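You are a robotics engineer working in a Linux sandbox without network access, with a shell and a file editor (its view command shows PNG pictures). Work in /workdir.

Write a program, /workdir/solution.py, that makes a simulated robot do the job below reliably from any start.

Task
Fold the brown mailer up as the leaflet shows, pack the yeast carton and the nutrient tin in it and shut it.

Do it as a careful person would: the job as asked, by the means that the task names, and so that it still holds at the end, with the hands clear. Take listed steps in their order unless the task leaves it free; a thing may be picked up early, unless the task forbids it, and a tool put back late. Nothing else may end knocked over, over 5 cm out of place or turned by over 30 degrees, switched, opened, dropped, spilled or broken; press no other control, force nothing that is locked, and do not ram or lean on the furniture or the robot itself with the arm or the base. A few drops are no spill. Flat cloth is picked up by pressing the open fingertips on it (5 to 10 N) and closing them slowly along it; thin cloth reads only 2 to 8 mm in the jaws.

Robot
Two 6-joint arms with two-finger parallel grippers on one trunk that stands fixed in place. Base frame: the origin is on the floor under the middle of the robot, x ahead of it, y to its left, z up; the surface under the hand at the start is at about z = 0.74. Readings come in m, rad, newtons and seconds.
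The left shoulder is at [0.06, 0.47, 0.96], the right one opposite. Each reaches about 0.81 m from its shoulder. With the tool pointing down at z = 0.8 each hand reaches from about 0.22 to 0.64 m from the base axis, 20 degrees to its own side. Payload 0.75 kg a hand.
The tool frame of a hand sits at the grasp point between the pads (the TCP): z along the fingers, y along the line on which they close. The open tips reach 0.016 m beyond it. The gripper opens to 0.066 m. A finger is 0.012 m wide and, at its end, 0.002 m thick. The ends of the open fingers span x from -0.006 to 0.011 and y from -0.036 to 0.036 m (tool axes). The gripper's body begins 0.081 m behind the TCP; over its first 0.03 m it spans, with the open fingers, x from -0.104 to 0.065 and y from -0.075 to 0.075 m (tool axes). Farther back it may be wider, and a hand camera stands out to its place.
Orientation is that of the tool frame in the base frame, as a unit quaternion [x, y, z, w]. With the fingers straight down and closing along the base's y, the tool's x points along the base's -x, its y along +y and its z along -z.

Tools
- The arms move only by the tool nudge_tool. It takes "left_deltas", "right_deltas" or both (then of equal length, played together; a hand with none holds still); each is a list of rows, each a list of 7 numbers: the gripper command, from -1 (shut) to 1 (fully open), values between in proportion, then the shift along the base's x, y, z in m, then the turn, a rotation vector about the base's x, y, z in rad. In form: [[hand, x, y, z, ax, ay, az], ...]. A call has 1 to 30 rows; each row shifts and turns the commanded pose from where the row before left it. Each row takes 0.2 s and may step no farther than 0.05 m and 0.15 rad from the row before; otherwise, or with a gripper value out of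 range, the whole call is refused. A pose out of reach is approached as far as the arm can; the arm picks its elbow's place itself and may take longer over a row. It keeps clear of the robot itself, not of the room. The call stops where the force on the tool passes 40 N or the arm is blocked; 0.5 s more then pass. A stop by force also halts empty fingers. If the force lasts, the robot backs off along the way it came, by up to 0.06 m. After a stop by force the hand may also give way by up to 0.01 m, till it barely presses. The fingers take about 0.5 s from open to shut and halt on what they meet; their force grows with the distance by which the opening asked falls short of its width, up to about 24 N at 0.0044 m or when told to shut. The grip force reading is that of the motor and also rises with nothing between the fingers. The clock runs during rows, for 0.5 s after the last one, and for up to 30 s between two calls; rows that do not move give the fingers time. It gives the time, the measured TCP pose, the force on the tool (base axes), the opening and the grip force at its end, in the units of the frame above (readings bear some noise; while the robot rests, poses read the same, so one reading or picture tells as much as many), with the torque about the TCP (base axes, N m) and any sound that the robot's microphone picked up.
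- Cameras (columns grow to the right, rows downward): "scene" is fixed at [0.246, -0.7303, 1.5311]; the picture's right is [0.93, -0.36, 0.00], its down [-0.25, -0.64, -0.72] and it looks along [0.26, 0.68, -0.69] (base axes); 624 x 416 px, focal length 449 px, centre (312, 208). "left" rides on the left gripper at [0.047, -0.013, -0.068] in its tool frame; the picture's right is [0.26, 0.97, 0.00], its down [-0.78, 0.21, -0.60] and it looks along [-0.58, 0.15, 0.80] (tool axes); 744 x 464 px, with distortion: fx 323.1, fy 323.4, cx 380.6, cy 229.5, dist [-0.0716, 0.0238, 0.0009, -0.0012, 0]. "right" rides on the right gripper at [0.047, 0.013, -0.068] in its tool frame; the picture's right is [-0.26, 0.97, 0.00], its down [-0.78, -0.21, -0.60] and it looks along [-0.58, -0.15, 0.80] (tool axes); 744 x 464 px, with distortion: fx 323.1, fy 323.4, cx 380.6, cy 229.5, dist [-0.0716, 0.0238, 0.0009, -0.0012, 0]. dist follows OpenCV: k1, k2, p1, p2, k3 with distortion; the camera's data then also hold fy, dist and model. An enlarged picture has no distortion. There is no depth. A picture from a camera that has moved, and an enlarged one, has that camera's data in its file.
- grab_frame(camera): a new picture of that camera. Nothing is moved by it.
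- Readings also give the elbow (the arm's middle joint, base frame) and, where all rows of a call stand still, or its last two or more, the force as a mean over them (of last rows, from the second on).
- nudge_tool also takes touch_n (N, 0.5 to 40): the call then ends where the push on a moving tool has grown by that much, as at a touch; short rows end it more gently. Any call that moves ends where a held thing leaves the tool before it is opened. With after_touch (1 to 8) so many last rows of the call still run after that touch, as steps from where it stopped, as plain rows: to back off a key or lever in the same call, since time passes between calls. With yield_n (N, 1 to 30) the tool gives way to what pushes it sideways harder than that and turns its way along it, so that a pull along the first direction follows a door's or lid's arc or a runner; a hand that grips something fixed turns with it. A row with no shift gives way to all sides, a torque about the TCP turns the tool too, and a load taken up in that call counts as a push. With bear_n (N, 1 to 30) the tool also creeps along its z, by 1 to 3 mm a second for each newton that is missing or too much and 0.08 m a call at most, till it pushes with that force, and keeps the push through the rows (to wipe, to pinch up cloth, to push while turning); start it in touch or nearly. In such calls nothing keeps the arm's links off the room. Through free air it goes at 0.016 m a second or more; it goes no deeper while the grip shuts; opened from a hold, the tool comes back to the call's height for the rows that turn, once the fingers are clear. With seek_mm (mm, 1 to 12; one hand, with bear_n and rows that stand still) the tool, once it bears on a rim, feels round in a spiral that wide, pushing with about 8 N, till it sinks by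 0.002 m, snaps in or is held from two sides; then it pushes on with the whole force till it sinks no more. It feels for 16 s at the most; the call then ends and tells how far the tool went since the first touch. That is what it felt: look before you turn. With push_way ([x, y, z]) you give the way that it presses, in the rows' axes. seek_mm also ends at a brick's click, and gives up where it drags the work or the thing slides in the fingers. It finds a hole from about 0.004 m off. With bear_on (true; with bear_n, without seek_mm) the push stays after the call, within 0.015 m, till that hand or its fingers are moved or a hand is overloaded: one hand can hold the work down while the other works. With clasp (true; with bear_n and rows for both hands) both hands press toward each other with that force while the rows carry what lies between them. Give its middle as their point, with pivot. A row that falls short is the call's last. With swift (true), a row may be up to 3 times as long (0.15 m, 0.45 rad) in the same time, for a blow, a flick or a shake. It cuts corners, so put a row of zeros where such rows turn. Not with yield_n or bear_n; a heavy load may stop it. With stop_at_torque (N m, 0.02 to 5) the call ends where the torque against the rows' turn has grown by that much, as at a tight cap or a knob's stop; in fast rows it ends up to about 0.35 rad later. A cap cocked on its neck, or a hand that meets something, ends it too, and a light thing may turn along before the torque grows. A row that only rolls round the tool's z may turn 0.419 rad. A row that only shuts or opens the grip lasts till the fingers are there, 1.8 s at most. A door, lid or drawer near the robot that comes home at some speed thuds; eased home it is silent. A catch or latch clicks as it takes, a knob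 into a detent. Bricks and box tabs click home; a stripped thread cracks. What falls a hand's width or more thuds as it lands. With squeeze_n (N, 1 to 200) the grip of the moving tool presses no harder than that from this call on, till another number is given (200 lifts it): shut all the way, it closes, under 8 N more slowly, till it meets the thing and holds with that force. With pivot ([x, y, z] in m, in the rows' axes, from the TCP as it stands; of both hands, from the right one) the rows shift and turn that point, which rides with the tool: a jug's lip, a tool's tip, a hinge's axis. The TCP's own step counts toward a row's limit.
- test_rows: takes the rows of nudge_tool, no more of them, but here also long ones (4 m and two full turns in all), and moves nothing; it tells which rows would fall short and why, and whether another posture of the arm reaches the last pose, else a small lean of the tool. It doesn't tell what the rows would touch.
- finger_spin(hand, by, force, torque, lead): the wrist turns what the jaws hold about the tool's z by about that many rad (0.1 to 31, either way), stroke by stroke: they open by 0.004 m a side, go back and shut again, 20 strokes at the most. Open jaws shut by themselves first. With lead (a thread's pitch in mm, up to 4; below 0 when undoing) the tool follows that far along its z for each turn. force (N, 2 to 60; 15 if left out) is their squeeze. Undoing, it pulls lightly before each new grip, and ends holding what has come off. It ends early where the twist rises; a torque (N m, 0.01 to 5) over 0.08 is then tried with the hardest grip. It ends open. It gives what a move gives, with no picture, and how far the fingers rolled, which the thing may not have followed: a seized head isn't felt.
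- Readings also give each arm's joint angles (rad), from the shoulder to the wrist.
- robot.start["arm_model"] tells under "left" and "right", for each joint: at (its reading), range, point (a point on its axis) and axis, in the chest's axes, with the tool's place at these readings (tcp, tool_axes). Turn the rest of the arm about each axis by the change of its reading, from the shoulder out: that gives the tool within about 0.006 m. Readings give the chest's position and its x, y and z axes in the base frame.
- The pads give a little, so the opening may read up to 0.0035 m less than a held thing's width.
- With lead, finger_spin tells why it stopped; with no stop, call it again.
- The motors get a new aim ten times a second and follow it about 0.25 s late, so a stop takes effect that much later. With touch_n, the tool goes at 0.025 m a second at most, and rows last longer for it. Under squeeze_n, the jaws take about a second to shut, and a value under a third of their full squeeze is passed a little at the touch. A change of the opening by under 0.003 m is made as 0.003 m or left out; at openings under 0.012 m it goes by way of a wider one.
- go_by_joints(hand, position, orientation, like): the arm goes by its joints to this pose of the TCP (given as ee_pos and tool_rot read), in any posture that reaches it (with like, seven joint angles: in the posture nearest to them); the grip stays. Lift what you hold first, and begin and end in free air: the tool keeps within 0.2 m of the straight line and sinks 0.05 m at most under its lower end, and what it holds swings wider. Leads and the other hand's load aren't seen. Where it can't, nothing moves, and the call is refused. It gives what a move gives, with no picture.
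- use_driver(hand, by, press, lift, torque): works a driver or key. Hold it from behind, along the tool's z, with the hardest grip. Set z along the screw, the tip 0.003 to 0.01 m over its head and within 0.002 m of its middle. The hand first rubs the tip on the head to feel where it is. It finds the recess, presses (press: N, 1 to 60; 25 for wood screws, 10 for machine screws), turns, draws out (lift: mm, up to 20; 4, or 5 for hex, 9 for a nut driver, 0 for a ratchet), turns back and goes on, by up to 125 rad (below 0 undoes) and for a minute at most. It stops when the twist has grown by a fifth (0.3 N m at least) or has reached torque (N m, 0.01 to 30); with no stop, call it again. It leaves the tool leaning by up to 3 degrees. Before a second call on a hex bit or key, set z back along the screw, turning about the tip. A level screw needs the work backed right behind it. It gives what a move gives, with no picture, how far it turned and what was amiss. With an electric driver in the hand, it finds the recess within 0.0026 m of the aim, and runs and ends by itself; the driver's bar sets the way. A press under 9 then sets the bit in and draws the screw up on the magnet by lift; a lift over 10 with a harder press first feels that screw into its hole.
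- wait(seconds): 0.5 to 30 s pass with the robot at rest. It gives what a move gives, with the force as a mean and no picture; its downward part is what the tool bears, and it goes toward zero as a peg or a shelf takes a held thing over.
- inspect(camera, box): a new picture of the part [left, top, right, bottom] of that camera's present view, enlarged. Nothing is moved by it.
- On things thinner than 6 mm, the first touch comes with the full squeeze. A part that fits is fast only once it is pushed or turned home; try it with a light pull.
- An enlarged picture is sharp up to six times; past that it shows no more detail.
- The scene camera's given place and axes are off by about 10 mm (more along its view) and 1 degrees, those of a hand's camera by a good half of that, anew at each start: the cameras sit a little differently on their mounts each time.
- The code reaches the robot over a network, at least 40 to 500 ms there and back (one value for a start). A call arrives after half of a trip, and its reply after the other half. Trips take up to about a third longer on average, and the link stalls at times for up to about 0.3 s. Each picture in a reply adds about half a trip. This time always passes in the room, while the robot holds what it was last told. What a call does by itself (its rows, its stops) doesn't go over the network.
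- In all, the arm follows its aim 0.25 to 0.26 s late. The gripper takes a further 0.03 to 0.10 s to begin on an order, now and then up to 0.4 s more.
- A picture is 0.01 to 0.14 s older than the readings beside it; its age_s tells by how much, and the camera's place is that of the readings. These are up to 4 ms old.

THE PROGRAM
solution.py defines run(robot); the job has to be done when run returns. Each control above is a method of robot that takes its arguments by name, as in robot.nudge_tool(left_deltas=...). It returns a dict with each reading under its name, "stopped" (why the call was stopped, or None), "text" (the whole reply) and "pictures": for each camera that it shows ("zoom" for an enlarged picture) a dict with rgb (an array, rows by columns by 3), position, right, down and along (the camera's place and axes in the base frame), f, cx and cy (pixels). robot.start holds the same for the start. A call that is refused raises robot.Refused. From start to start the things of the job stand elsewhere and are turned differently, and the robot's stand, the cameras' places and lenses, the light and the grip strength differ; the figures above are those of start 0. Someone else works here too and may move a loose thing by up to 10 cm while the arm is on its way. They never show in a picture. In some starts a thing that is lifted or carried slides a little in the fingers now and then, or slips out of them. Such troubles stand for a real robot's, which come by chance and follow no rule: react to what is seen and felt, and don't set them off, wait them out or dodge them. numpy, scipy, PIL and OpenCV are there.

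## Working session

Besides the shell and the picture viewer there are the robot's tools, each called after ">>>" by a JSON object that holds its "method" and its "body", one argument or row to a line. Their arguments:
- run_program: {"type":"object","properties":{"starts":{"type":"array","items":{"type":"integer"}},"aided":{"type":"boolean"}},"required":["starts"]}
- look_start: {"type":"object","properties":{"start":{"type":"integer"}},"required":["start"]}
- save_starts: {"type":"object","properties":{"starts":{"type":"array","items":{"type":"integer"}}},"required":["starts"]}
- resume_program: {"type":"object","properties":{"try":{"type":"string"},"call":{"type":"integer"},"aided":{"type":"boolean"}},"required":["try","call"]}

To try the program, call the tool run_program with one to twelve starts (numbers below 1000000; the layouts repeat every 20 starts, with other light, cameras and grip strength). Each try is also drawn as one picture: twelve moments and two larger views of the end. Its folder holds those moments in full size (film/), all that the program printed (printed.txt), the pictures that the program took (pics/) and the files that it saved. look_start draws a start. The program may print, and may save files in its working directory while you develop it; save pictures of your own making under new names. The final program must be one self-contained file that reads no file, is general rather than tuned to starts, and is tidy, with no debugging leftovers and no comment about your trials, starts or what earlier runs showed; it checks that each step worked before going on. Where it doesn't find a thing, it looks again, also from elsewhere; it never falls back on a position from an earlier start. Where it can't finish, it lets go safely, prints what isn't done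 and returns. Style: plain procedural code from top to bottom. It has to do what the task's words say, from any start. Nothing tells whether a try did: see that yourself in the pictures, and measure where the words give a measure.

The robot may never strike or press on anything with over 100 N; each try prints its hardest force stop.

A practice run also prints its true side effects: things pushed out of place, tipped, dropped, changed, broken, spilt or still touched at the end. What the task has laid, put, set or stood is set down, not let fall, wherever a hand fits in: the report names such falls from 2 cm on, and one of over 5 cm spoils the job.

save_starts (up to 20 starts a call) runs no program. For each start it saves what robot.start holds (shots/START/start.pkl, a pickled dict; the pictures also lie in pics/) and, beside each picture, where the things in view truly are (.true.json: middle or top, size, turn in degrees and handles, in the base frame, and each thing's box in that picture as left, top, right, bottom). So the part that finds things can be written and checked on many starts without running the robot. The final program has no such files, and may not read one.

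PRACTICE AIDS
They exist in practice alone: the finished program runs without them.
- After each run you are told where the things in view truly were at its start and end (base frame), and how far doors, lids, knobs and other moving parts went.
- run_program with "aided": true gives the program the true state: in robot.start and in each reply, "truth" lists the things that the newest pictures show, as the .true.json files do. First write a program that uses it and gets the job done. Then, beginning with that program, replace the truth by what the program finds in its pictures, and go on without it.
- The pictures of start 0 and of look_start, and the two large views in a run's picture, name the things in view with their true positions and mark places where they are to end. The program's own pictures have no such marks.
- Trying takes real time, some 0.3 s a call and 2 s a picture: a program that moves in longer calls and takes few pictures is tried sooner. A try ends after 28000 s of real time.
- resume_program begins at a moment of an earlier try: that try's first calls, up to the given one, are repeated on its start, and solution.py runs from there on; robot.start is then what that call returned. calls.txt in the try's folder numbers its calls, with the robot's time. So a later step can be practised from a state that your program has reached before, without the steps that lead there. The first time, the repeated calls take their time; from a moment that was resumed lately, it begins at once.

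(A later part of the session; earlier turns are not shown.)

```bash
cd /workdir && cat src/b_model.py src/c_vision.py
```

```text
# ---------------------------------------------------------------- the mailer's shape

BOARD = 0.0029


def arc(u, v, radius, start, end, count):
    return [(u + radius * cos(a), v + radius * sin(a)) for a in np.linspace(start, end, count)]


def die_cut():
    """Each panel's parent, a point of its crease, the way it extends and its outline (given in mm)."""
    def mirrored(half, by):
        return half + [(u * by[0], v * by[1]) for u, v in half[::-1]]

    panels = {"base": (None, (0, 0), (1, 0), mirrored([(-61.5, 93.3), (61.5, 93.3)], (1, -1)))}
    for name, parent, u, half in (
            ("front", "base", -61.5, [(-61.5, 90), (-121.7, 90)] + arc(-121.7, 0, 10.6, 90, 15, 4)),
            ("back", "base", 61.5, [(61.5, 90), (121.7, 90), (121.7, 83.6), (122.8, 83.6)]),
            ("lid", "back", 122.8, [(122.8, 82), (242.4, 82)]),
            ("tuck", "lid", 242.4, [(242.4, 76.9)] + arc(274.5, 56, 20.9, 90, 0, 5))):
        panels[name] = (parent, (u, 0), (np.sign(u), 0), mirrored(half, (1, -1)))
    ear = [(64.4, 90), (64.4, 142.4), (68, 146.4), (103.9, 146.4), (117.6, 121.6), (119.5, 90)]
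    wing = [(124.2, 82), (130, 98.9), (143.7, 113.3), (158.2, 123.8), (174.9, 133.1), (216.3, 133.1), (234.2, 82)]
    inner = [(58.4, 161.1), (55.5, 218.7), (43.8, 218.7), (42.2, 221.8), (22.2, 221.8), (20.6, 218.7)]
    for hand, s in SIDE.items():
        for name, parent, outline in (
                ("front ear", "front", [(-u, v) for u, v in ear]), ("back ear", "back", ear), ("wing", "lid", wing),
                ("outer", "base", mirrored([(61.5, 93.3), (62.6, 99), (62.6, 154.1)], (-1, 1))),
                ("top", hand + " outer", mirrored([(58.4, 154.1), (58.4, 161.1)], (-1, 1))),
                ("inner", hand + " top", mirrored(inner, (-1, 1)))):
            panels[hand + " " + name] = (parent, (0, s * outline[0][1]), (0, s), [(u, s * v) for u, v in outline])
    return {name: SimpleNamespace(parent=parent, crease=np.r_[at, 0] / 1000, way=np.r_[way, 0.0], outline=np.array(outline) / 1000)
            for name, (parent, at, way, outline) in panels.items()}


PANELS = die_cut()
NAMES = list(PANELS)
SLOTS = [np.array([(19.3, 83.8), (45.1, 83.8), (45.1, 88.6), (19.3, 88.6)]) * (a, b) / 1000 for a in (1, -1) for b in (1, -1)]
SHAPES = list(enumerate(panel.outline for panel in PANELS.values()))


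def chart_cell(points):
    return np.clip(np.round((points[..., :2] + (0.13, 0.23)) * 4000), 0, (1759, 1839)).astype(np.int32)


def draw_chart():
    """The flat blank as a raster of panel numbers."""
    chart = np.full((1840, 1760), -1, np.int16)
    for number, outline in SHAPES + [(-1, slot) for slot in SLOTS]:
        cv2.fillPoly(chart, [chart_cell(outline)], number)
    return chart


CHART = draw_chart()


def panel_at(points):
    cell = chart_cell(points)
    return CHART[cell[..., 1], cell[..., 0]]


def sample_edges():
    """Points along the cut edges, with their panel, their direction and their outward normal."""
    rows = []
    for number, outline in SHAPES + [(0, slot) for slot in SLOTS]:
        for a, b in zip(outline, np.roll(outline, -1, 0)):
            length = np.linalg.norm(b - a)
            count, along = round(length / 0.003), (b - a) / length
            for point in a + np.outer((np.arange(count) + 0.5) / max(count, 1), b - a):
                for out in (along[::-1] * (1, -1), along[::-1] * (-1, 1)):
                    if panel_at(point + 0.0007 * out) < 0:
                        rows.append(np.r_[point, 0, along, 0, out, 0, number])
    rows = np.array(rows)
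    return SimpleNamespace(at=rows[:, :3], along=rows[:, 3:6], out=rows[:, 6:9], panel=rows[:, 9].astype(int))


EDGES = sample_edges()


def box_axes(place=None):
    return turn(UP * (S.place if place is None else place)[2])


def spot(u, v, z=0.0):
    """A point of the mailer's frame in the robot's."""
    return np.r_[S.place[:2], TABLE] + box_axes() @ (u, v, z)


def panel_poses(place, fold):
    """For each panel, the rotation and shift that take it from the flat blank to where it is."""
    poses = {"base": (box_axes(place), np.r_[place[:2], TABLE + BOARD / 2])}
    for name in NAMES[1:]:
        panel = PANELS[name]
        R, t = poses[panel.parent]
        bend = turn(np.radians(fold[name]) * np.array([panel.way[1], -panel.way[0], 0]))
        poses[name] = (R @ bend, t + R @ (panel.crease - bend @ panel.crease))
    return np.array([R for R, _ in poses.values()]), np.array([t for _, t in poses.values()])


def cast(origin, rays, poses):
    """The first panel that each ray meets (-1 for none), and how far away."""
    first, nearest = np.full(len(rays), -1), np.full(len(rays), 9.0)
    for number, (R, t) in enumerate(zip(*poses)):
        o, d = (origin - t) @ R, rays @ R
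        far = (np.sign(o[2]) * BOARD / 2 - o[2]) / (d[:, 2] + 1e-12)
        hit = (panel_at(o + d * far[:, None]) == number) & (far > 0) & (far < nearest)
        first[hit], nearest[hit] = number, far[hit]
    return first, nearest


# ---------------------------------------------------------------- seeing

def box_corners(x, y, z):
    return np.array([(a, b, c) for a in x for b in y for c in z], float)


def hand_hulls(gap):
    """Convex pieces of a hand, measured from the middle between its fingertips: two fingers, then the body."""
    fingers = [np.vstack([box_corners((-wide, wide), (s * gap / 2, s * (gap / 2 + thick)), (z,))
                          for z, wide, thick in ((0, 0.006, 0.003), (-0.066, 0.03, 0.028), (-0.097, 0.035, 0.045))])
               for s in (1, -1)]
    return fingers + [box_corners((-0.104, 0.065), (-0.075, 0.075), (-0.097, -0.16)),
                      box_corners((-0.05, 0.05), (-0.05, 0.05), (-0.16, -0.25))]


def pixels(view, points):
    x, y, z = np.moveaxis((points - view.origin) @ view.axes, -1, 0)
    x, y = x / np.maximum(z, 1e-3), y / np.maximum(z, 1e-3)
    r = np.minimum(x * x + y * y, 2.5)
    k1, k2, p1, p2, _ = view.dist
    gain = 1 + k1 * r + k2 * r * r
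    bent = np.stack([x * gain + 2 * p1 * x * y + p2 * (r + 2 * x * x), y * gain + 2 * p2 * x * y + p1 * (r + 2 * y * y)], -1)
    return np.where(z[..., None] > 0.01, bent * view.K.diagonal()[:2] + view.K[:2, 2], -999)


def rays_through(view, points):
    flat = cv2.undistortPointsIter(points.reshape(-1, 1, 2).astype(float), view.K, view.dist, None, None, (3, 12, 1e-6))
    return np.c_[flat[:, 0], np.ones(len(flat))] @ view.axes.T


def pick(image, points, outside=0):
    points = np.atleast_2d(points.T).T.astype(np.float32)
    grid = points if points.ndim == 3 else points[:, None]
    values = cv2.remap(image, grid[..., 0], grid[..., 1], cv2.INTER_LINEAR, borderValue=outside)
    return values if points.ndim == 3 else values[:, 0]


def camera_pose(view, offset, mount):
    p, R, _ = forward(S.arm[view.camera], view.q + offset)
    return p + R @ (view.seat + mount[:3]), R @ turn(mount[3:]) @ view.seat_axes


def make_view(camera, picture):
    """A picture with its camera's best known pose, a measure of brownness and a mask of the hands."""
    rgb = picture["rgb"].astype(np.float32)
    warmth = np.clip(rgb[..., 0] - rgb[..., 2], 0, None)
    view = SimpleNamespace(
        camera=camera, rgb=rgb, origin=np.array(picture["position"]), dist=np.array(picture.get("dist", np.zeros(5))),
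        axes=Rotation.from_matrix(np.c_[picture["right"], picture["down"], picture["along"]]).as_matrix(),
        K=np.array([[picture["f"], 0, picture["cx"]], [0, picture.get("fy", picture["f"]), picture["cy"]], [0, 0, 1]]),
        brown=np.minimum(rgb[..., 0], 20 + 5 * warmth), hidden=np.zeros(rgb.shape[:2], np.uint8))
    if camera in HANDS:
        p, R = read_pose(camera)
        view.q, view.seat, view.seat_axes = motors(camera), (view.origin - p) @ R, R.T @ view.axes
        view.origin, view.axes = camera_pose(view, S.arm[camera].offset, S.arm[camera].mount)
    for hand in HANDS:
        p, R = true_pose(hand)
        for hull in hand_hulls(S.reply[hand + "_finger_gap"])[:2 if hand == camera else 4]:
            cloud = np.vstack([hull[:, None] * share + hull * (1 - share) for share in (0.25, 0.5)]).reshape(-1, 3)
            corners = pixels(view, cloud @ R.T + p)
            corners = corners[corners[:, 0] != -999]
            if len(corners):
                outline = cv2.convexHull(np.clip(corners, -4000, 4000).astype(np.int32))
                cv2.fillConvexPoly(view.hidden, outline, 1)
                cv2.polylines(view.hidden, [outline], True, 1, 14)
    return view


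def look(camera):
    return make_view(camera, S.robot.grab_frame(camera=camera)["pictures"][camera])


def is_card(rgb):
    r, g, b = np.moveaxis(rgb, -1, 0)
    return (r > 45) & (r - b > 0.17 * r) & (g > 0.6 * r) & (g < 1.04 * r) & (g > b)


def edge_points(poses, origin, which):
    """Edge samples on the faces that look toward origin, with their directions and outward normals."""
    R, t = poses[0][EDGES.panel[which]], poses[1][EDGES.panel[which]]
    at, along, out = (np.einsum("nij,nj->ni", R, part[which]) for part in (EDGES.at, EDGES.along, EDGES.out))
    facing = np.sign(np.sum((origin - at - t) * R[:, :, 2], 1))
    return at + t + R[:, :, 2] * facing[:, None] * BOARD / 2, along, out


def match_edges(view, poses, reach):
    """Find the card's rim in the picture, within reach pixels of where it should show against the table."""
    at, along, out = edge_points(poses, view.origin, slice(None))
    p = pixels(view, at)
    which = np.flatnonzero(pick(view.hidden, p, outside=1) == 0)
    if not len(which):
        return SimpleNamespace(which=which, at=p[:0], normal=p[:0], sought=0)
    p, tangent = p[which], pixels(view, at[which] + 1e-4 * along[which]) - p[which]
    tangent /= np.linalg.norm(tangent, axis=1)[:, None] + 1e-12
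    normal = tangent[:, ::-1] * (1, -1)
    normal *= np.sign(np.sum(normal * (pixels(view, at[which] + 1e-4 * out[which]) - p), 1))[:, None]
    free = cast(view.origin, rays_through(view, p - 2 * normal), poses)[0] == EDGES.panel[which]
    free &= cast(view.origin, rays_through(view, p + 3 * normal), poses)[0] < 0
    steps = np.arange(-reach - 2, reach + 2.1, 0.5)
    line = p[:, None] + normal[:, None] * steps[:, None]
    profile = sum(pick(view.brown, line + tangent[:, None] * aside) for aside in (-1.5, 0, 1.5)) / 3
    drop = (profile[:, :-4] - profile[:, 4:]) * (pick(view.hidden, line[:, 2:-2], outside=1) == 0)
    best = np.clip(np.argmax(drop * (1 - 0.3 * (steps[2:-2] / reach) ** 2), 1), 1, drop.shape[1] - 2)
    a, b, c = (drop[np.arange(len(best)), best + k] for k in (-1, 0, 1))
    shift = steps[best + 2] - 0.35 + 0.5 * np.clip(0.5 * (a - c) / np.minimum(a - 2 * b + c, -1e-6), -1, 1)
    found = free & (b > 12)
    return SimpleNamespace(which=which[found], at=(p + normal * shift[:, None])[found], normal=normal[found], sought=free.sum())


def fit_mailer(views, place, fold, loose, slack, reaches):
    """Fit the mailer's place and the loose folds to the views. loose gives each fold's doubt in degrees, slack
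    that of the place and of the cameras' positions and axes. The views keep their fitted poses."""
    names = list(loose)
    doubt = np.r_[slack[0], slack[0], 6 * slack[0], [loose[name] for name in names], np.tile(np.repeat(slack[1:], 3), len(views))]
    given = [(view.origin, view.axes) for view in views]

    def apply(x):
        for view, (origin, axes), change in zip(views, given, x[3 + len(names):].reshape(-1, 6)):
            view.origin, view.axes = origin + change[:3], turn(change[3:]) @ axes
        return place + x[:3], {**fold, **{name: fold[name] + change for name, change in zip(names, x[3:])}}

    def misses(x):
        poses = panel_poses(*apply(x * doubt))
        return np.concatenate([np.sum((pixels(view, edge_points(poses, view.origin, m.which)[0]) - m.at) * m.normal, 1)
                               for view, m in zip(views, matches)])

    x = np.zeros(len(doubt))
    for reach in reaches:
        poses = panel_poses(*apply(x * doubt))
        matches = [match_edges(view, poses, reach) for view in views]
        miss = misses(x)
        J = np.array([(misses(x + 1e-3 * unit) - miss) / 1e-3 for unit in np.eye(len(x))]).T
        step = np.zeros(len(x))
        for width in (0.7, 0.5, 0.3, 0.2):
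            weight = 0.25 / (1 + ((miss + J @ step) / (reach * width)) ** 2) ** 2
            step = -np.linalg.solve(J.T @ (J * weight[:, None]) + np.eye(len(x)), J.T @ (weight * miss) + x)
        x = x + step
    near = np.abs(misses(x)) < 1.2
    hits = np.bincount(EDGES.panel[np.concatenate([m.which for m in matches])[near]], minlength=len(NAMES))
    place, fold = apply(x * doubt)
    return SimpleNamespace(place=place, fold=fold, hits=dict(zip(NAMES, hits)), count=near.sum(),
                           share=near.sum() / max(1, sum(m.sought for m in matches)))


def find_blank(views):
    """Search the table for the flat blank's shape."""
    cell = 0.004
    x, y = np.meshgrid(np.arange(-0.2, 0.9, cell), np.arange(-0.7, 0.7, cell), indexing="ij")
    votes = np.zeros(x.shape, np.float32)
    for view in views:
        p = pixels(view, np.stack([x, y, np.full(x.shape, TABLE)], -1))
        trust = 1 if view.camera in HANDS else 0.3
        votes += trust * np.where(is_card(pick(view.rgb, p)), 1, -0.5) * (pick(view.hidden, p, outside=1) == 0)
    around = np.stack(np.meshgrid(*[np.arange(-80, 81) * cell] * 2, 0, indexing="ij"), -1)[:, :, 0]
    best = (-np.inf, None)
    for yaw in np.radians(np.arange(-90, 91, 3)):
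        shape = (panel_at(around @ turn(UP * yaw)) >= 0).astype(np.float32)
        score = cv2.matchTemplate(votes, 1.5 * shape - 0.5 * cv2.dilate(shape, np.ones((11, 11))), cv2.TM_CCORR)
        i, j = np.unravel_index(score.argmax(), score.shape)
        if score[i, j] > best[0]:
            best = (score[i, j], np.array([x[i + 80, 0], y[0, j + 80], yaw]))
    return best[1]


def calibrate(views):
    """From views of the flat blank, find each arm's joint offsets, each camera's seat and the blank's place."""
    seen = []
    for view in views:
        fit = fit_mailer([view], S.place, S.fold, {}, (1e-6, 0.02, 0.1), (40, 30, 20, 12, 8, 5, 3, 3))
        if fit.count > 120 and fit.share > 0.75:
            seen.append(view)
    if min(sum(view.camera == hand for view in seen) for hand in HANDS) < 4:
        return False
    doubt = np.r_[np.tile(np.r_[0.012, 0.008, 0.008, 0.03, 0.015, 0.02, [0.004] * 3, [0.008] * 3], 2), 0.02, 0.02, 0.05]
    middle = spot(0, 0)

    def misses(x):
        y, parts = x * doubt, [0.4 * x]
        for view in seen:
            own = y[12 * HANDS.index(view.camera):]
            origin, axes = camera_pose(view, own[:6], own[6:12])
            moved = turn(UP * y[26])
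            error = turn_between(moved @ view.axes, axes)
            shift = origin - (middle + moved @ (view.origin - middle) + (y[24], y[25], 0))
            parts += [1000 * (shift + np.cross(error, 0.13 * axes[:, 2])), 100 * error]
        return np.concatenate(parts)

    y = least_squares(misses, np.zeros(27), loss="soft_l1").x * doubt
    for hand, own in zip(HANDS, y[:24].reshape(2, 12)):
        arm = S.arm[hand]
        arm.offset, arm.mount = own[:6], own[6:]
        arm.goal = dict(arm.goal, **dict(zip("pR", forward(arm, arm.q + arm.offset))))
    S.place = S.place + y[24:]
    return True
```

```bash
cd /workdir && cat src/d_prepare.py src/e_fold.py hz.py solution.py
```

```text
# ---------------------------------------------------------------- getting ready

FAR_PLACE, NEAR_PLACE = np.array([0.38, 0.07, 0.0]), np.array([0.315, 0.07, 0.0])


def grip_pose(heading, lean=(0, 0)):
    """An attitude given in the mailer's frame."""
    return box_axes() @ attitude(heading, lean)


def pushing(force, arm=(0, 0, 0)):
    """The load of a force put out at the end of arm, counted from between the fingertips."""
    return np.r_[force, np.cross(arm, force)]


def pressing(force):
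    return pushing(-force * UP)


def aside(hand):
    return dict(p=np.array([0.28, SIDE[hand] * 0.27 + 0.06, TABLE + 0.2]), R=attitude(-SIDE[hand] * 60), gap=OPEN)


def locate_blank():
    follow({hand: route(hand, aside(hand)) for hand in HANDS}, rest=2)
    views = [look(camera) for camera in ("scene",) + HANDS]
    S.place = find_blank(views)
    fit = fit_mailer(views[1:], S.place, S.fold, {}, (0.02, 0.006, 0.03), (30, 20, 12, 8, 5, 3))
    S.place = fit.place
    return fit.count > 150 and fit.share > 0.6


def slide_blank(place):
    """Press the blank with both hands and slide it to where both reach all of it."""
    start = S.place
    holds = {hand: turn(-UP * start[2] / 2) @ (-0.02, SIDE[hand] * 0.1, BOARD) for hand in HANDS}
    follow({hand: route(hand, dict(p=spot(*holds[hand]) + 0.05 * UP, R=attitude(0, (0, -SIDE[hand] * 8)), gap=0),
                        dict(p=spot(*holds[hand]) + 0.015 * UP)) for hand in HANDS}, rest=2)
    settle(*HANDS, within=0.003)
    stops = {hand: [dict(p=spot(*holds[hand]), step=0.004), dict(load=pressing(6))] for hand in HANDS}
    count = int(max(np.linalg.norm(place[:2] - start[:2]) / 0.006, abs(start[2]) / 0.04)) + 1
    for share in np.arange(1, count + 1) / count:
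        S.place = start + (place - start) * share
        for hand in HANDS:
            way = spot(*holds[hand]) - stops[hand][0]["p"]
            drag = np.r_[3 * way / (np.linalg.norm(way) + 0.005), 0, 0, 0]
            stops[hand].append(dict(p=spot(*holds[hand]), load=pressing(6) + drag))
    follow({hand: route(hand, *stops[hand]) for hand in HANDS}, rest=2)
    follow({hand: route(hand, dict(load=NO_LOAD), dict(p=spot(*holds[hand]) + 0.05 * UP, step=0.015)) for hand in HANDS})


# Fingertip place (u, v, z), heading and lean of the left hand for each calibration view; the right hand mirrors them.
SURVEY = (((-0.05, 0.16, 0.13), -45, (0, 0)), ((-0.06, 0.13, 0.07), 0, (-15, -25)), ((0.04, 0.19, 0.08), -90, (25, 10)),
          ((0.12, 0.13, 0.10), -150, (10, -10)), ((0.05, 0.13, 0.07), -100, (-15, -25)), ((0.0, 0.2, 0.07), -70, (5, -40)))


def survey():
    views = []
    for (u, v, z), heading, lean in SURVEY:
        follow({hand: route(hand, dict(p=spot(u, s * v, z), R=grip_pose(s * heading, (lean[0], s * lean[1])), gap=OPEN))
                for hand, s in SIDE.items()}, rest=4)
        views += [look(hand) for hand in HANDS]
    return views


def begin(robot):
    S.robot, S.reply, S.fold = robot, robot.start, dict.fromkeys(NAMES[1:], 0.0)
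    for hand in HANDS:
        set_up_arm(hand)


# ---------------------------------------------------------------- ways to fold

def finger_skin():
    """Points on the shut fingers, measured from their tip."""
    ring = np.array([(a, b) for a in np.linspace(-1, 1, 7) for b in np.linspace(-1, 1, 5) if max(abs(a), abs(b)) == 1])
    return np.vstack([np.c_[ring * (0.006 + 0.33 * back, 0.0025 + 0.31 * back), np.full(len(ring), -back)]
                      for back in np.arange(0, 0.066, 0.001)])


SKIN = finger_skin()


def panel_pose(name, folds):
    rotations, shifts = panel_poses(S.place, {**S.fold, **folds})
    return rotations[NAMES.index(name)], shifts[NAMES.index(name)]


def between(keys, step):
    """Rows of numbers between the key rows, at most step apart in their first column."""
    keys = np.array(keys, float)
    rows = [np.linspace(a, b, int(abs(b[0] - a[0]) / step) + 2)[1:] for a, b in zip(keys, keys[1:])]
    return np.vstack([keys[:1]] + rows)


def hold(hand, u, v, heading, lean=(0, 0), force=16):
    """Press the mailer on the table with the tips of the open fingers."""
    down = dict(p=spot(u, v, BOARD + 0.006 * sin(np.hypot(*lean))), R=grip_pose(heading, lean), gap=OPEN)
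    arrive(hand, dict(down, p=down["p"] - 0.09 * down["R"][:, 2]), dict(p=down["p"] + 0.01 * UP, step=0.02), within=0.002)
    move(hand, dict(down, step=0.004), dict(load=pressing(force)))


def work(hand, *stops, rest=0):
    """Move one hand while the other, which holds the mailer down, braces against its push."""
    points, held, braces = route(hand, *stops), S.arm[OTHER[hand]].goal, []
    for point in points:
        push = point["load"] + pushing(point["load"][:3], point["p"] - held["p"]) * (0, 0, 0, 1, 1, 1)
        braces.append(dict(held, load=np.where((1, 1, 0, 0, 0, 1), -0.7 * push, held["load"])))
    return follow({hand: points, OTHER[hand]: braces}, rest)


def let_go(hand):
    goal = S.arm[hand].goal
    move(hand, dict(load=NO_LOAD), dict(p=goal["p"] - 0.09 * goal["R"][:, 2], step=0.02), dict(aside(hand), step=0.04))


def toe_past(hand, point, way):
    """How far the pad of the finger that faces along way has got past the point."""
    p, R = true_pose(hand)
    toe = p - R[:, 1] * np.sign(R[:, 1] @ way) * S.reply[hand + "_finger_gap"] / 2
    print('toe', (local(toe) * 1000), 'past %.1f' % ((toe - point) @ way * 1000), 'g%.1f/%.0f' % (S.reply[hand + '_finger_gap'] * 1000, S.reply[hand + '_finger_force']))
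    return (toe - point) @ way


def lever(hand, crease, edge, heading, top=45):
    """Break a flat panel's crease: one finger presses inside it, the other takes the cut edge, and the hand tips over."""
    way = PANELS[crease].way
    heel = spot(*(np.r_[edge, BOARD] + (0.0025 - OPEN) * way))

    def posed(angle, weight, lifting, gap=None):
        R, t = panel_pose(crease, {crease: angle})
        pad = heel + 0.002 * sin(angle) * UP
        span = R @ np.r_[edge, -0.0012] + t - pad
        half = span / np.linalg.norm(span) * (gap or np.linalg.norm(span)) / 2
        tool = grip_pose(heading, np.degrees(np.arctan2(span[2], span @ box_axes() @ way)) * way[:2])
        return dict(p=pad + half, R=tool, gap=gap or 0.05, load=pushing(-weight * UP, -half) + pushing(lifting * R[:, 2], half), fold={crease: angle})

    flat = posed(0, 0, 0, OPEN)
    arrive(hand, dict(flat, p=flat["p"] + 0.07 * UP), dict(p=flat["p"] + 0.008 * UP, step=0.02))
    move(hand, dict(flat, step=0.003), posed(0, 15, 0, OPEN))
    toe_past(hand, spot(*edge), -box_axes() @ way)
    for lifting in (0, 3, 6):
        move(hand, posed(0, 15, lifting), rest=4, squeeze_n=10)
        if toe_past(hand, spot(*edge), -box_axes() @ way) > -0.0005:
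            break
    move(hand, *[posed(angle, 15, np.interp(angle, (0, 10, 30), (1, 4, 2))) for angle in np.r_[1.5, 3, 6, np.arange(10, top + 1, 5)]], rest=2)
    look(hand)
    rep(top, hand)
    end = posed(top, 0, 0, OPEN)
    move(hand, end, dict(p=end["p"] - 0.03 * end["R"][:, 2], step=0.01), dict(p=end["p"] + 0.1 * UP, R=flat["R"], step=0.03), squeeze_n=200)


def sweep(hand, crease, panel, edge, heading, bite, end, sway=(0, 0), way=None):
    """Raise a panel with the pad of one open finger, first by friction on its cut edge, then from behind."""
    start, length = S.fold[crease], (edge - PANELS[crease].crease[:2]) @ PANELS[crease].way[:2]
    way = -PANELS[crease].way if way is None else np.r_[way, 0]
    first = np.clip(length * sin(start) - 0.001, 0, 0.012)

    def posed(angle, force, clear=0.0):
        R, t = panel_pose(panel, {crease: angle})
        tilt = np.interp(angle, (40, 90), (8, 0))
        aslant = np.interp(angle, (50, 150), sway)
        tool = grip_pose(heading, (tilt * way + aslant * np.cross(UP, way))[:2])
        inward = box_axes() @ (way * cos(tilt) + UP * sin(tilt))
        under = np.interp(angle, (45, 90), (first, 0.015)) * (-tool[:, 2] if angle + tilt < 90 else -R @ way)
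        toe = R @ np.r_[edge, -BOARD / 2] + t - under - clear * box_axes() @ way + 0.005 * abs(sin(aslant)) * UP
        return dict(p=toe + inward * OPEN / 2, R=tool, gap=OPEN, load=pushing(box_axes() @ force, -inward * OPEN / 2), fold={crease: angle})

    beside = posed(start, 0 * UP, 0.005)
    arrive(hand, dict(beside, p=beside["p"] + 0.07 * UP), dict(p=beside["p"] + 0.008 * UP, step=0.02), within=0.0015)
    work(hand, dict(beside, step=0.003))
    if first < 0.004:
        work(hand, posed(start, -4 * UP, 0.005), rest=1)
        toe_past(hand, spot(*edge), box_axes() @ way)
        for weight in (3, 0, -3):
            work(hand, dict(posed(start, bite * way - weight * UP), step=0.002), rest=2)
            if toe_past(hand, spot(*edge), box_axes() @ way) > -0.001:
                break
    for a0, a1 in ((0, 45), (45, 100), (100, 170)):
        if a0 < end and a1 > start:
            work(hand, *[posed(angle, np.interp(angle, (15, 45), (bite, 2)) * way + np.interp(angle, (0, 10, 40, 90, 150), (0, 1.5, 1, 0, -2.5)) * UP)
                 for angle in np.linspace(max(a0, start), min(end, a1), 12)[1:]], rest=2)
            look(hand);rep(min(end, a1), hand)
    move(hand, {}, rest=20 * (end > 60))
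    back = [posed(angle, 0 * UP, 0.004) for angle in np.linspace(end, 0.5 * end, 6)]
    work(hand, *back, dict(p=back[-1]["p"] + 0.08 * UP, step=0.02))


def against(panel, folds, at, R):
    """Where the tip of the shut fingers is when they touch the panel's outer face, with the tip over the point at."""
    axes, t = panel_pose(panel, folds)
    skin = SKIN @ R.T @ axes + np.r_[at, 0]
    over = panel_at(skin) == NAMES.index(panel)
    return axes @ np.r_[at, -skin[over, 2].max(initial=0) - BOARD / 2] + t, axes[:, 2]


def push(hand, crease, panel, keys, rest=20):
    """Fold a panel with the shut fingers. Each key gives the fold, the point under the tip, heading, lean and force."""
    stops = []
    for angle, u, v, heading, *lean, force in between(keys, 8):
        R = grip_pose(heading, lean)
        p, inward = against(panel, {crease: angle}, (u, v), R)
        stops.append(dict(p=p, R=R, gap=0, load=pushing(force * inward), fold={crease: angle}))
    return stops
"""dev harness: loads src/*.py as one module, counts calls, keeps truth, snapshots state at marks"""
import glob, pickle, copy, types, sys, numpy as np, cv2, time
np.set_printoptions(precision=1,suppress=True,linewidth=170)
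C=types.ModuleType('core');sys.modules['core']=C
for f in sorted(glob.glob('/workdir/src/*.py')): exec(compile(open(f).read(),f,'exec'),C.__dict__)
globals().update({k:v for k,v in C.__dict__.items() if not k.startswith('__')})
D=types.SimpleNamespace(n=0,truth={},seen=[],marks={},views=[],log=[])
class Proxy:
    def __init__(s,r): s.r=r;s.start=r.start;s.Refused=r.Refused;upd(r.start)
    def __getattr__(s,k):
        def f(**kw):
            r=getattr(s.r,k)(**kw);D.n+=1;upd(r)
            if r.get('stopped'): print('STOP #%d'%D.n,r['stopped'][:120])
            for l in r['text'].split('\n'):
                if any(w in l.lower() for w in('sound','click','thud','short','heard')): print('TXT #%d'%D.n,l[:160])
            if k=='nudge_tool': D.log.append((D.n,{h:dict(goal=a.goal,told=a.told,sag=a.sag,way=a.way,q=a.q) for h,a in S.arm.items()},{k:v for k,v in r.items() if k not in('pictures','truth','text')}))
            return r
        return f
def upd(r):
    if r.get('truth'):
        for t in r['truth']: D.truth[t['name'].replace('brown mailer ','')]=t
        D.seen=[t['name'].replace('brown mailer ','') for t in r['truth']]
_mv=C.make_view
def _make_view(camera,picture):
    v=_mv(camera,picture);D.views.append((D.n,camera,picture,dict(S.reply,pictures=None,truth=None),copy.deepcopy((S.arm,S.place,S.fold)),copy.deepcopy(D.truth),list(D.seen)));return v
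C.make_view=_make_view
def start(robot,run=None,label=None):
    if run is None: C.begin(Proxy(robot));return
    st=pickle.load(open(glob.glob('/workdir/runs/%03d*/marks.pkl'%run)[0],'rb'))[label]
    S.__dict__.update(st['S']);D.n=st['n'];D.truth=st['truth'];S.robot=Proxy(robot)
    if abs(robot.start['time']-S.reply['time'])>1e-3: print('RESUME MISMATCH: use call',D.n,robot.start['time'],S.reply['time'])
def mark(label):
    st={k:v for k,v in S.__dict__.items() if k!='robot'};st['reply']={k:v for k,v in S.reply.items() if k not in('pictures','truth')}
    D.marks[label]=copy.deepcopy(dict(S=st,n=D.n,truth=D.truth));print('MARK',label,'#%d'%D.n,'t=%d'%S.reply['time']);save()
def save():
    pickle.dump(D.marks,open('marks.pkl','wb'));pickle.dump(D.views,open('views.pkl','wb'));pickle.dump(D.log,open('log.pkl','wb'))
SHORT={'front wall':'F','back wall':'B','lid':'Lid','tuck flap':'Tk'}
def angs(T=None,seen=None):
    T=T or D.truth;o=['%s=%.0f'%(SHORT.get(n,''.join(w[0] for w in n.split()[:3])),T[n]['now']) for n in (seen or D.seen) if abs(T[n].get('now',0))>0.9]
    m=T.get('brown mailer')
    return ' '.join(sorted(o))+(' @%d,%d,%d'%(m['centre'][0]*1000,m['centre'][1]*1000,m['yaw']+90)+(' tilt%s'%m['tilt'] if m['tilt'] else '') if m else '')
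def local(p): return (p-spot(0,0))@box_axes()
def rep(tag,*hs):
    print(tag,'#%d'%D.n,*[h[0]+str((local(true_pose(h)[0])*1000).round().astype(int)).replace('  ',' ')+'g%.0f/%.0f'%(S.reply[h+'_finger_gap']*1000,S.reply[h+'_finger_force']) for h in hs],angs())
def peek(u=0,v=0,z=0.04,w=200):
    "scene zoom round a point of the mailer's frame"
    if not hasattr(S,'scene'):
        p=S.robot.grab_frame(camera='scene')['pictures']['scene'];S.scene={k:v for k,v in p.items() if k!='rgb'}
    p=S.scene;d=spot(u,v,z)-p['position'];c=np.array([d@p['right'],d@p['down']])*p['f']/(d@p['along'])+[p['cx'],p['cy']];h=w*2/3
    l=np.clip(c[0]-w/2,0,624-w);t=np.clip(c[1]-h/2,0,416-h);S.robot.inspect(camera='scene',box=[int(l),int(t),int(l+w),int(t+h)])
def overlay(view,place=None,fold=None,reach=3):
    im=view.rgb[...,::-1].astype('u1').copy();poses=panel_poses(S.place if place is None else place,fold or S.fold)
    im[view.hidden>0,0]=110
    for p in pixels(view,edge_points(poses,view.origin,slice(None))[0]): cv2.circle(im,(int(p[0]*16),int(p[1]*16)),14,(0,0,255),-1,cv2.LINE_AA,4)
    for p in match_edges(view,poses,reach).at: cv2.circle(im,(int(p[0]*16),int(p[1]*16)),14,(0,255,0),-1,cv2.LINE_AA,4)
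    return im
def load_views(run):
    "yields (n, view, truth, seen) with S set as it was"
    for n,camera,picture,reply,(arm,place,fold),T,seen in pickle.load(open(glob.glob('/workdir/runs/%03d*/views.pkl'%run)[0] if isinstance(run,int) else run+'/views.pkl','rb')):
        S.reply,S.arm,S.place,S.fold=reply,arm,place,fold
        yield n,_mv(camera,picture),T,seen
def sheet(ims,cols=3,w=500,out='/workdir/v/s1.png'):
    ims=[cv2.resize(i,(w,int(w*0.624)),interpolation=cv2.INTER_AREA) for i in ims];ims+=[ims[0]*0]*(-len(ims)%cols)
    cv2.imwrite(out,np.vstack([np.hstack(ims[i:i+cols]) for i in range(0,len(ims),cols)]))
C.rep=rep;C.peek=peek;C.mark=mark;C.D=D;C.angs=angs;C.local=local
TN={'front':'front wall','back':'back wall','lid':'lid','tuck':'tuck flap'}
for h in HANDS: TN.update({h+' front ear':h+' front ear',h+' back ear':h+' back ear',h+' wing':h+' lid wing',h+' outer':h+' outer wall',h+' top':h+' wall top',h+' inner':h+' inner wall'})
def sync(place=True):
    "aided: take folds (and place) from the truth"
    if getattr(D,'fake',0): return
    S.robot.grab_frame(camera='scene')
    for n,t in TN.items():
        if t in D.truth: S.fold[n]=D.truth[t]['now']
    m=D.truth['brown mailer'];yaw=np.radians(m['yaw']+90)
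    if place: S.place=np.array([m['centre'][0],m['centre'][1],yaw])
    print('sync #%d'%D.n,angs(seen=[t for t in TN.values() if t in D.truth]),'unseen',[SHORT.get(t,''.join(w[0] for w in t.split())) for t in TN.values() if t not in D.seen])
C.sync=sync

def refit(loose={}):
    vs=[look(h) for h in HANDS];f=fit_mailer(vs,S.place,S.fold,loose,(0.01,0.0007,0.003),(25,16,10,6,4,3,3));S.place,S.fold=f.place,f.fold
    print('fit',S.place*[1000,1000,57.3],np.array([S.fold[n] for n in loose]),f.count,round(f.share,2),angs())
def home(): follow({h:route(h,aside(h)) for h in HANDS},rest=3)
import sys,re; sys.path.insert(0,'/workdir')
from hz import *
def run(robot):
    start(robot,26,'levered')
    lever('left','back',(0.1188,0.102),-90)
    home();sync(0);refit({'front':5,'back':5})
    mark('levered')
    hold('right',0.0,-0.19,-90,(0,15))
    sweep('left','front','front',(-0.1217,-0.025),90,3,160,(0,-15))
    sync(0);mark('front')
    move('left',dict(p=spot(0.1,0.1,0.12)))
    sweep('left','back','left wing',(0.2225,0.115),90,3,150,(20,10))
    let_go('left');let_go('right')
    sync(0);refit({'front':5,'back':5,'lid':3})
    mark('walls')
```

```bash
cd /workdir && cat chk.py t5.py && ls runs shots start0/pics v
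```

```text
"""offline clearance checker: run steps against a kinematic fake robot"""
from hz import *
from scipy.spatial import cKDTree
def boxpts(x,y,z,d=0.008):
    g=np.stack(np.meshgrid(*[np.linspace(a,b,int(abs(b-a)/d)+2) for a,b in (x,y,z)],indexing='ij'),-1)
    m=np.ones(g.shape[:3],bool);m[1:-1,1:-1,1:-1]=0;return g[m]
def fingers(gap):
    o=[]
    for s in (1,-1):
        o.append(np.array([(a*(0.006+0.33*min(b,.07)),s*(gap/2+c*(0.0025+0.31*min(b,.07))),-b) for b in np.arange(0,0.097,0.003) for a in np.linspace(-1,1,5) for c in (0,1)]))
    return o
BODY=np.vstack([boxpts((-.018,.018),(-.075,.075),(-.097,-.125)),boxpts((-.04,.04),(-.04,.04),(-.1,-.25)),boxpts((0,.065),(-.03,.03),(-.085,-.135)),boxpts((-.104,0),(-.025,.025),(-.11,-.16))])
GRID=np.stack(np.meshgrid(np.arange(-.125,.3,.003),np.arange(-.225,.225,.003),0,indexing='ij'),-1).reshape(-1,3);GP=panel_at(GRID);GRID,GP=GRID[GP>=0],GP[GP>=0]
W={}
def note(k,v,info):
    if k not in W or v<W[k][0]: W[k]=(v,info)
def check(hand,pt):
    a=S.arm[hand];p,R=pt['p'],pt['R'];h=hand[0]
    if pt.get('fold'): S.fold.update(pt['fold'])
    info=' '.join('%.0f'%v for v in (pt.get('fold') or {}).values()) or str((local(p)*1000).round().astype(int))
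    body=BODY@R.T+p;fs=[f@R.T+p for f in fingers(pt['gap'])];allp=np.vstack([body]+fs)
    note(h+' body/table',body[:,2].min()-TABLE,info)
    note(h+' keepout',np.maximum(allp[:,0]-.172,allp[:,2]-.85).min(),info)
    lim=np.minimum(a.q-a.limits[:,0],a.limits[:,1]-a.q);lim[2]=a.q[2]-0.35;j=lim.argmin();note(h+' joint',lim[j],'j%d '%j+info)
    Rs,ts=panel_poses(S.place,S.fold);card=np.einsum('nij,nj->ni',Rs[GP],GRID)+ts[GP];T=cKDTree(card)
    far=np.vstack([body]+[f[len(f)//6:] for f in fs])
    d,i=T.query(far,distance_upper_bound=0.03)
    for n in set(GP[i[np.isfinite(d)]]):
        m=np.isfinite(d);dd=d[m][GP[i[m]]==n].min()
        if dd<0.012 and (card[GP==n][:,2].max()>TABLE+0.01): note(h+' '+NAMES[n],dd,info)
    o=S.arm[OTHER[hand]].goal;ob=np.vstack([BODY]+fingers(o['gap']))@o['R'].T+o['p']
    note('hands',cKDTree(ob[::2]).query(allp[::3])[0].min(),h+' '+info)
def fake_follow(routes,rest=0,**k):
    for i in range(max(map(len,routes.values()))):
        for hand,pts in routes.items():
            if i<len(pts):
                S.arm[hand].turned=np.zeros(6,bool)
                try: C.rows_for(hand,[pts[i]])
                except Unfinished: note(hand[0]+' REACH',-1,str(local(pts[i]['p'])*1000)+str(pts[i].get('fold')));S.arm[hand].goal=pts[i];continue
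                check(hand,pts[i])
    return ''
def report(tag):
    LIM={'body/table':.03,'keepout':.025,'joint':.25,'hands':.04}
    print(tag,'|','; '.join('%s %d @%s'%(k,v*1000,i) for k,(v,i) in W.items() if v<LIM.get(k[2:],LIM.get(k,.012))));W.clear()
def fake(place,fold={}):
    st=pickle.load(open('/workdir/runs/019_start11/marks.pkl','rb'))['cal'];S.__dict__.update(st['S']);D.fake=1
    for a in S.arm.values(): a.offset=a.offset*0
    S.place=np.array(place,float);S.fold.update(fold);C.follow=fake_follow
    for f in ('settle','rep','peek','look','mark'): setattr(C,f,lambda *a,**k:None)
    fake_follow({h:route(h,aside(h)) for h in HANDS});W.clear()
from chk import *
fake(FAR_PLACE,dict(front=15,back=0))
C.hold('right',-0.02,-0.03,-90,(0,20));report('hold')
C.sweep('left','back','left wing',(0.2225,0.115),90+25,5,45,(20,20),(-0.883,-0.47));report('back')
fake(FAR_PLACE,dict(front=15,back=0))
C.hold('right',-0.02,-0.03,-90,(0,20));report('hold')
C.sweep('left','back','left wing',(0.2225,0.115),-90+25,5,45,(20,20),(-0.883,-0.47));report('back')
runs:
002_start6
003_start15
004_start15
005_start15
006_start15
007_start8
008_start8
009_start8
010_start8
011_start8
012_start8
013_start8
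014_start8
015_start8
016_start8
017_start15
017_start9
018_start11
019_start11
020_start11
021_start11
022_start11
023_start0
024_start0
025_start0
026_start0
027_start0

shots:
0
1
10
11
12
13
14
15
16
17
18
19
2
3
4
5
6
7
8
9

start0/pics:
000_left.json
000_left.png
000_right.json
000_right.png
000_scene.json
000_scene.png

v:
rect.png
s1.png
```

View /workdir/start0/pics/000_scene.png

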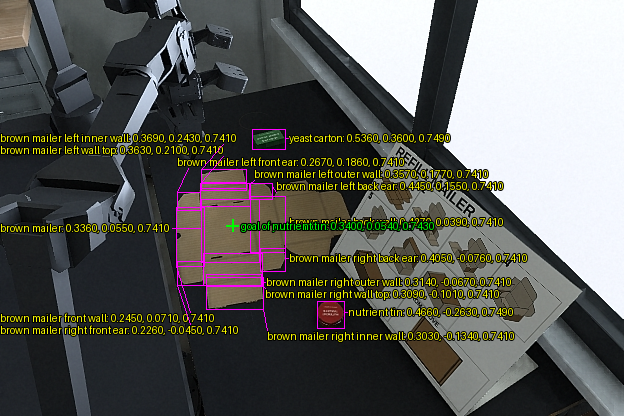

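```bash
cd /workdir && python3 -c "
import cv2
im=cv2.imread('v/rect.png');print(im.shape)
cv2.imwrite('v/s1.png',cv2.resize(im,None,fx=0.55,fy=0.55,interpolation=cv2.INTER_AREA))
"; ls runs/027_start0 runs/027_start0/film; cat runs/027_start0/printed.txt | tail -40; ls runs/002_start6/pics | head -30
```

```text
(1200, 1150, 3)
runs/027_start0:
calls.txt
film
film.png
log.pkl
marks.pkl
pics
printed.txt
solution.py
views.pkl

runs/027_start0/film:
00_61s.png
01_73s.png
02_87s.png
03_102s.png
04_116s.png
05_130s.png
06_146s.png
07_158s.png
08_177s.png
09_196s.png
10_223s.png
11_231s.png
RESUME MISMATCH: use call 74 126.6 125.8
toe [120.1 101.6   1.8] past -1.3 g64.4/0
toe [117.4 101.7   1.7] past 1.4 g50.8/2
45 #83 l[ 77 104 18]g48/0 F=18 @372,70,3
sync #86 F=18 @370,69,3 unseen ['B', 'Lid', 'Tk', 'rlw']
fit [372.7  71.7   3.1] [17.3  0.1] 884 1.0 F=18 @370,69,3
MARK levered #88 t=148
45 #95 l[-73 -24 32]g66/0 F=39 @371,69,3
100 #97 l[-23 -24 47]g66/0 F=95 @372,69,3
160 #99 l[ 11 -25 28]g66/0 F=144 lfe=-14 rfe=-14 @373,69,2
sync #102 F=87 lfe=-13 rfe=-13 @373,69,2 unseen ['Lid', 'Tk', 'llw', 'liw']
MARK front #102 t=185
toe [227.8 115.9   1.4] past -5.3 g66.0/0
toe [223.4 118.    1.9] past -0.9 g66.0/0
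45 #112 l[140 112 124]g66/0 F=87 rfe=-13 @370,68,3
100 #114 l[ 0 113 153]g66/0 F=87 lfe=-13 rfe=-13 @370,68,3
150 #116 l[-102 115  79]g66/0 F=87 lfe=-13 rfe=-13 @370,68,3
sync #122 F=87 lfe=-13 rfe=-13 @370,68,3 unseen ['B', 'Lid', 'Tk', 'rlw']
fit [372.5  70.7   3.1] [89.8  0.3 -0.3] 889 0.98 F=87 lfe=-13 rfe=-13 @370,68,3
MARK walls #124 t=230
000_left.json
000_left.png
000_right.json
000_right.png
000_scene.json
000_scene.png
001_zoom.json
001_zoom.png
002_zoom.json
002_zoom.png
003_zoom.json
003_zoom.png
004_zoom.json
004_zoom.png
005_zoom.json
005_zoom.png
006_zoom.json
006_zoom.png
007_zoom.json
007_zoom.png
008_zoom.json
008_zoom.png
009_zoom.json
009_zoom.png
010_zoom.json
010_zoom.png
011_zoom.json
011_zoom.png
```

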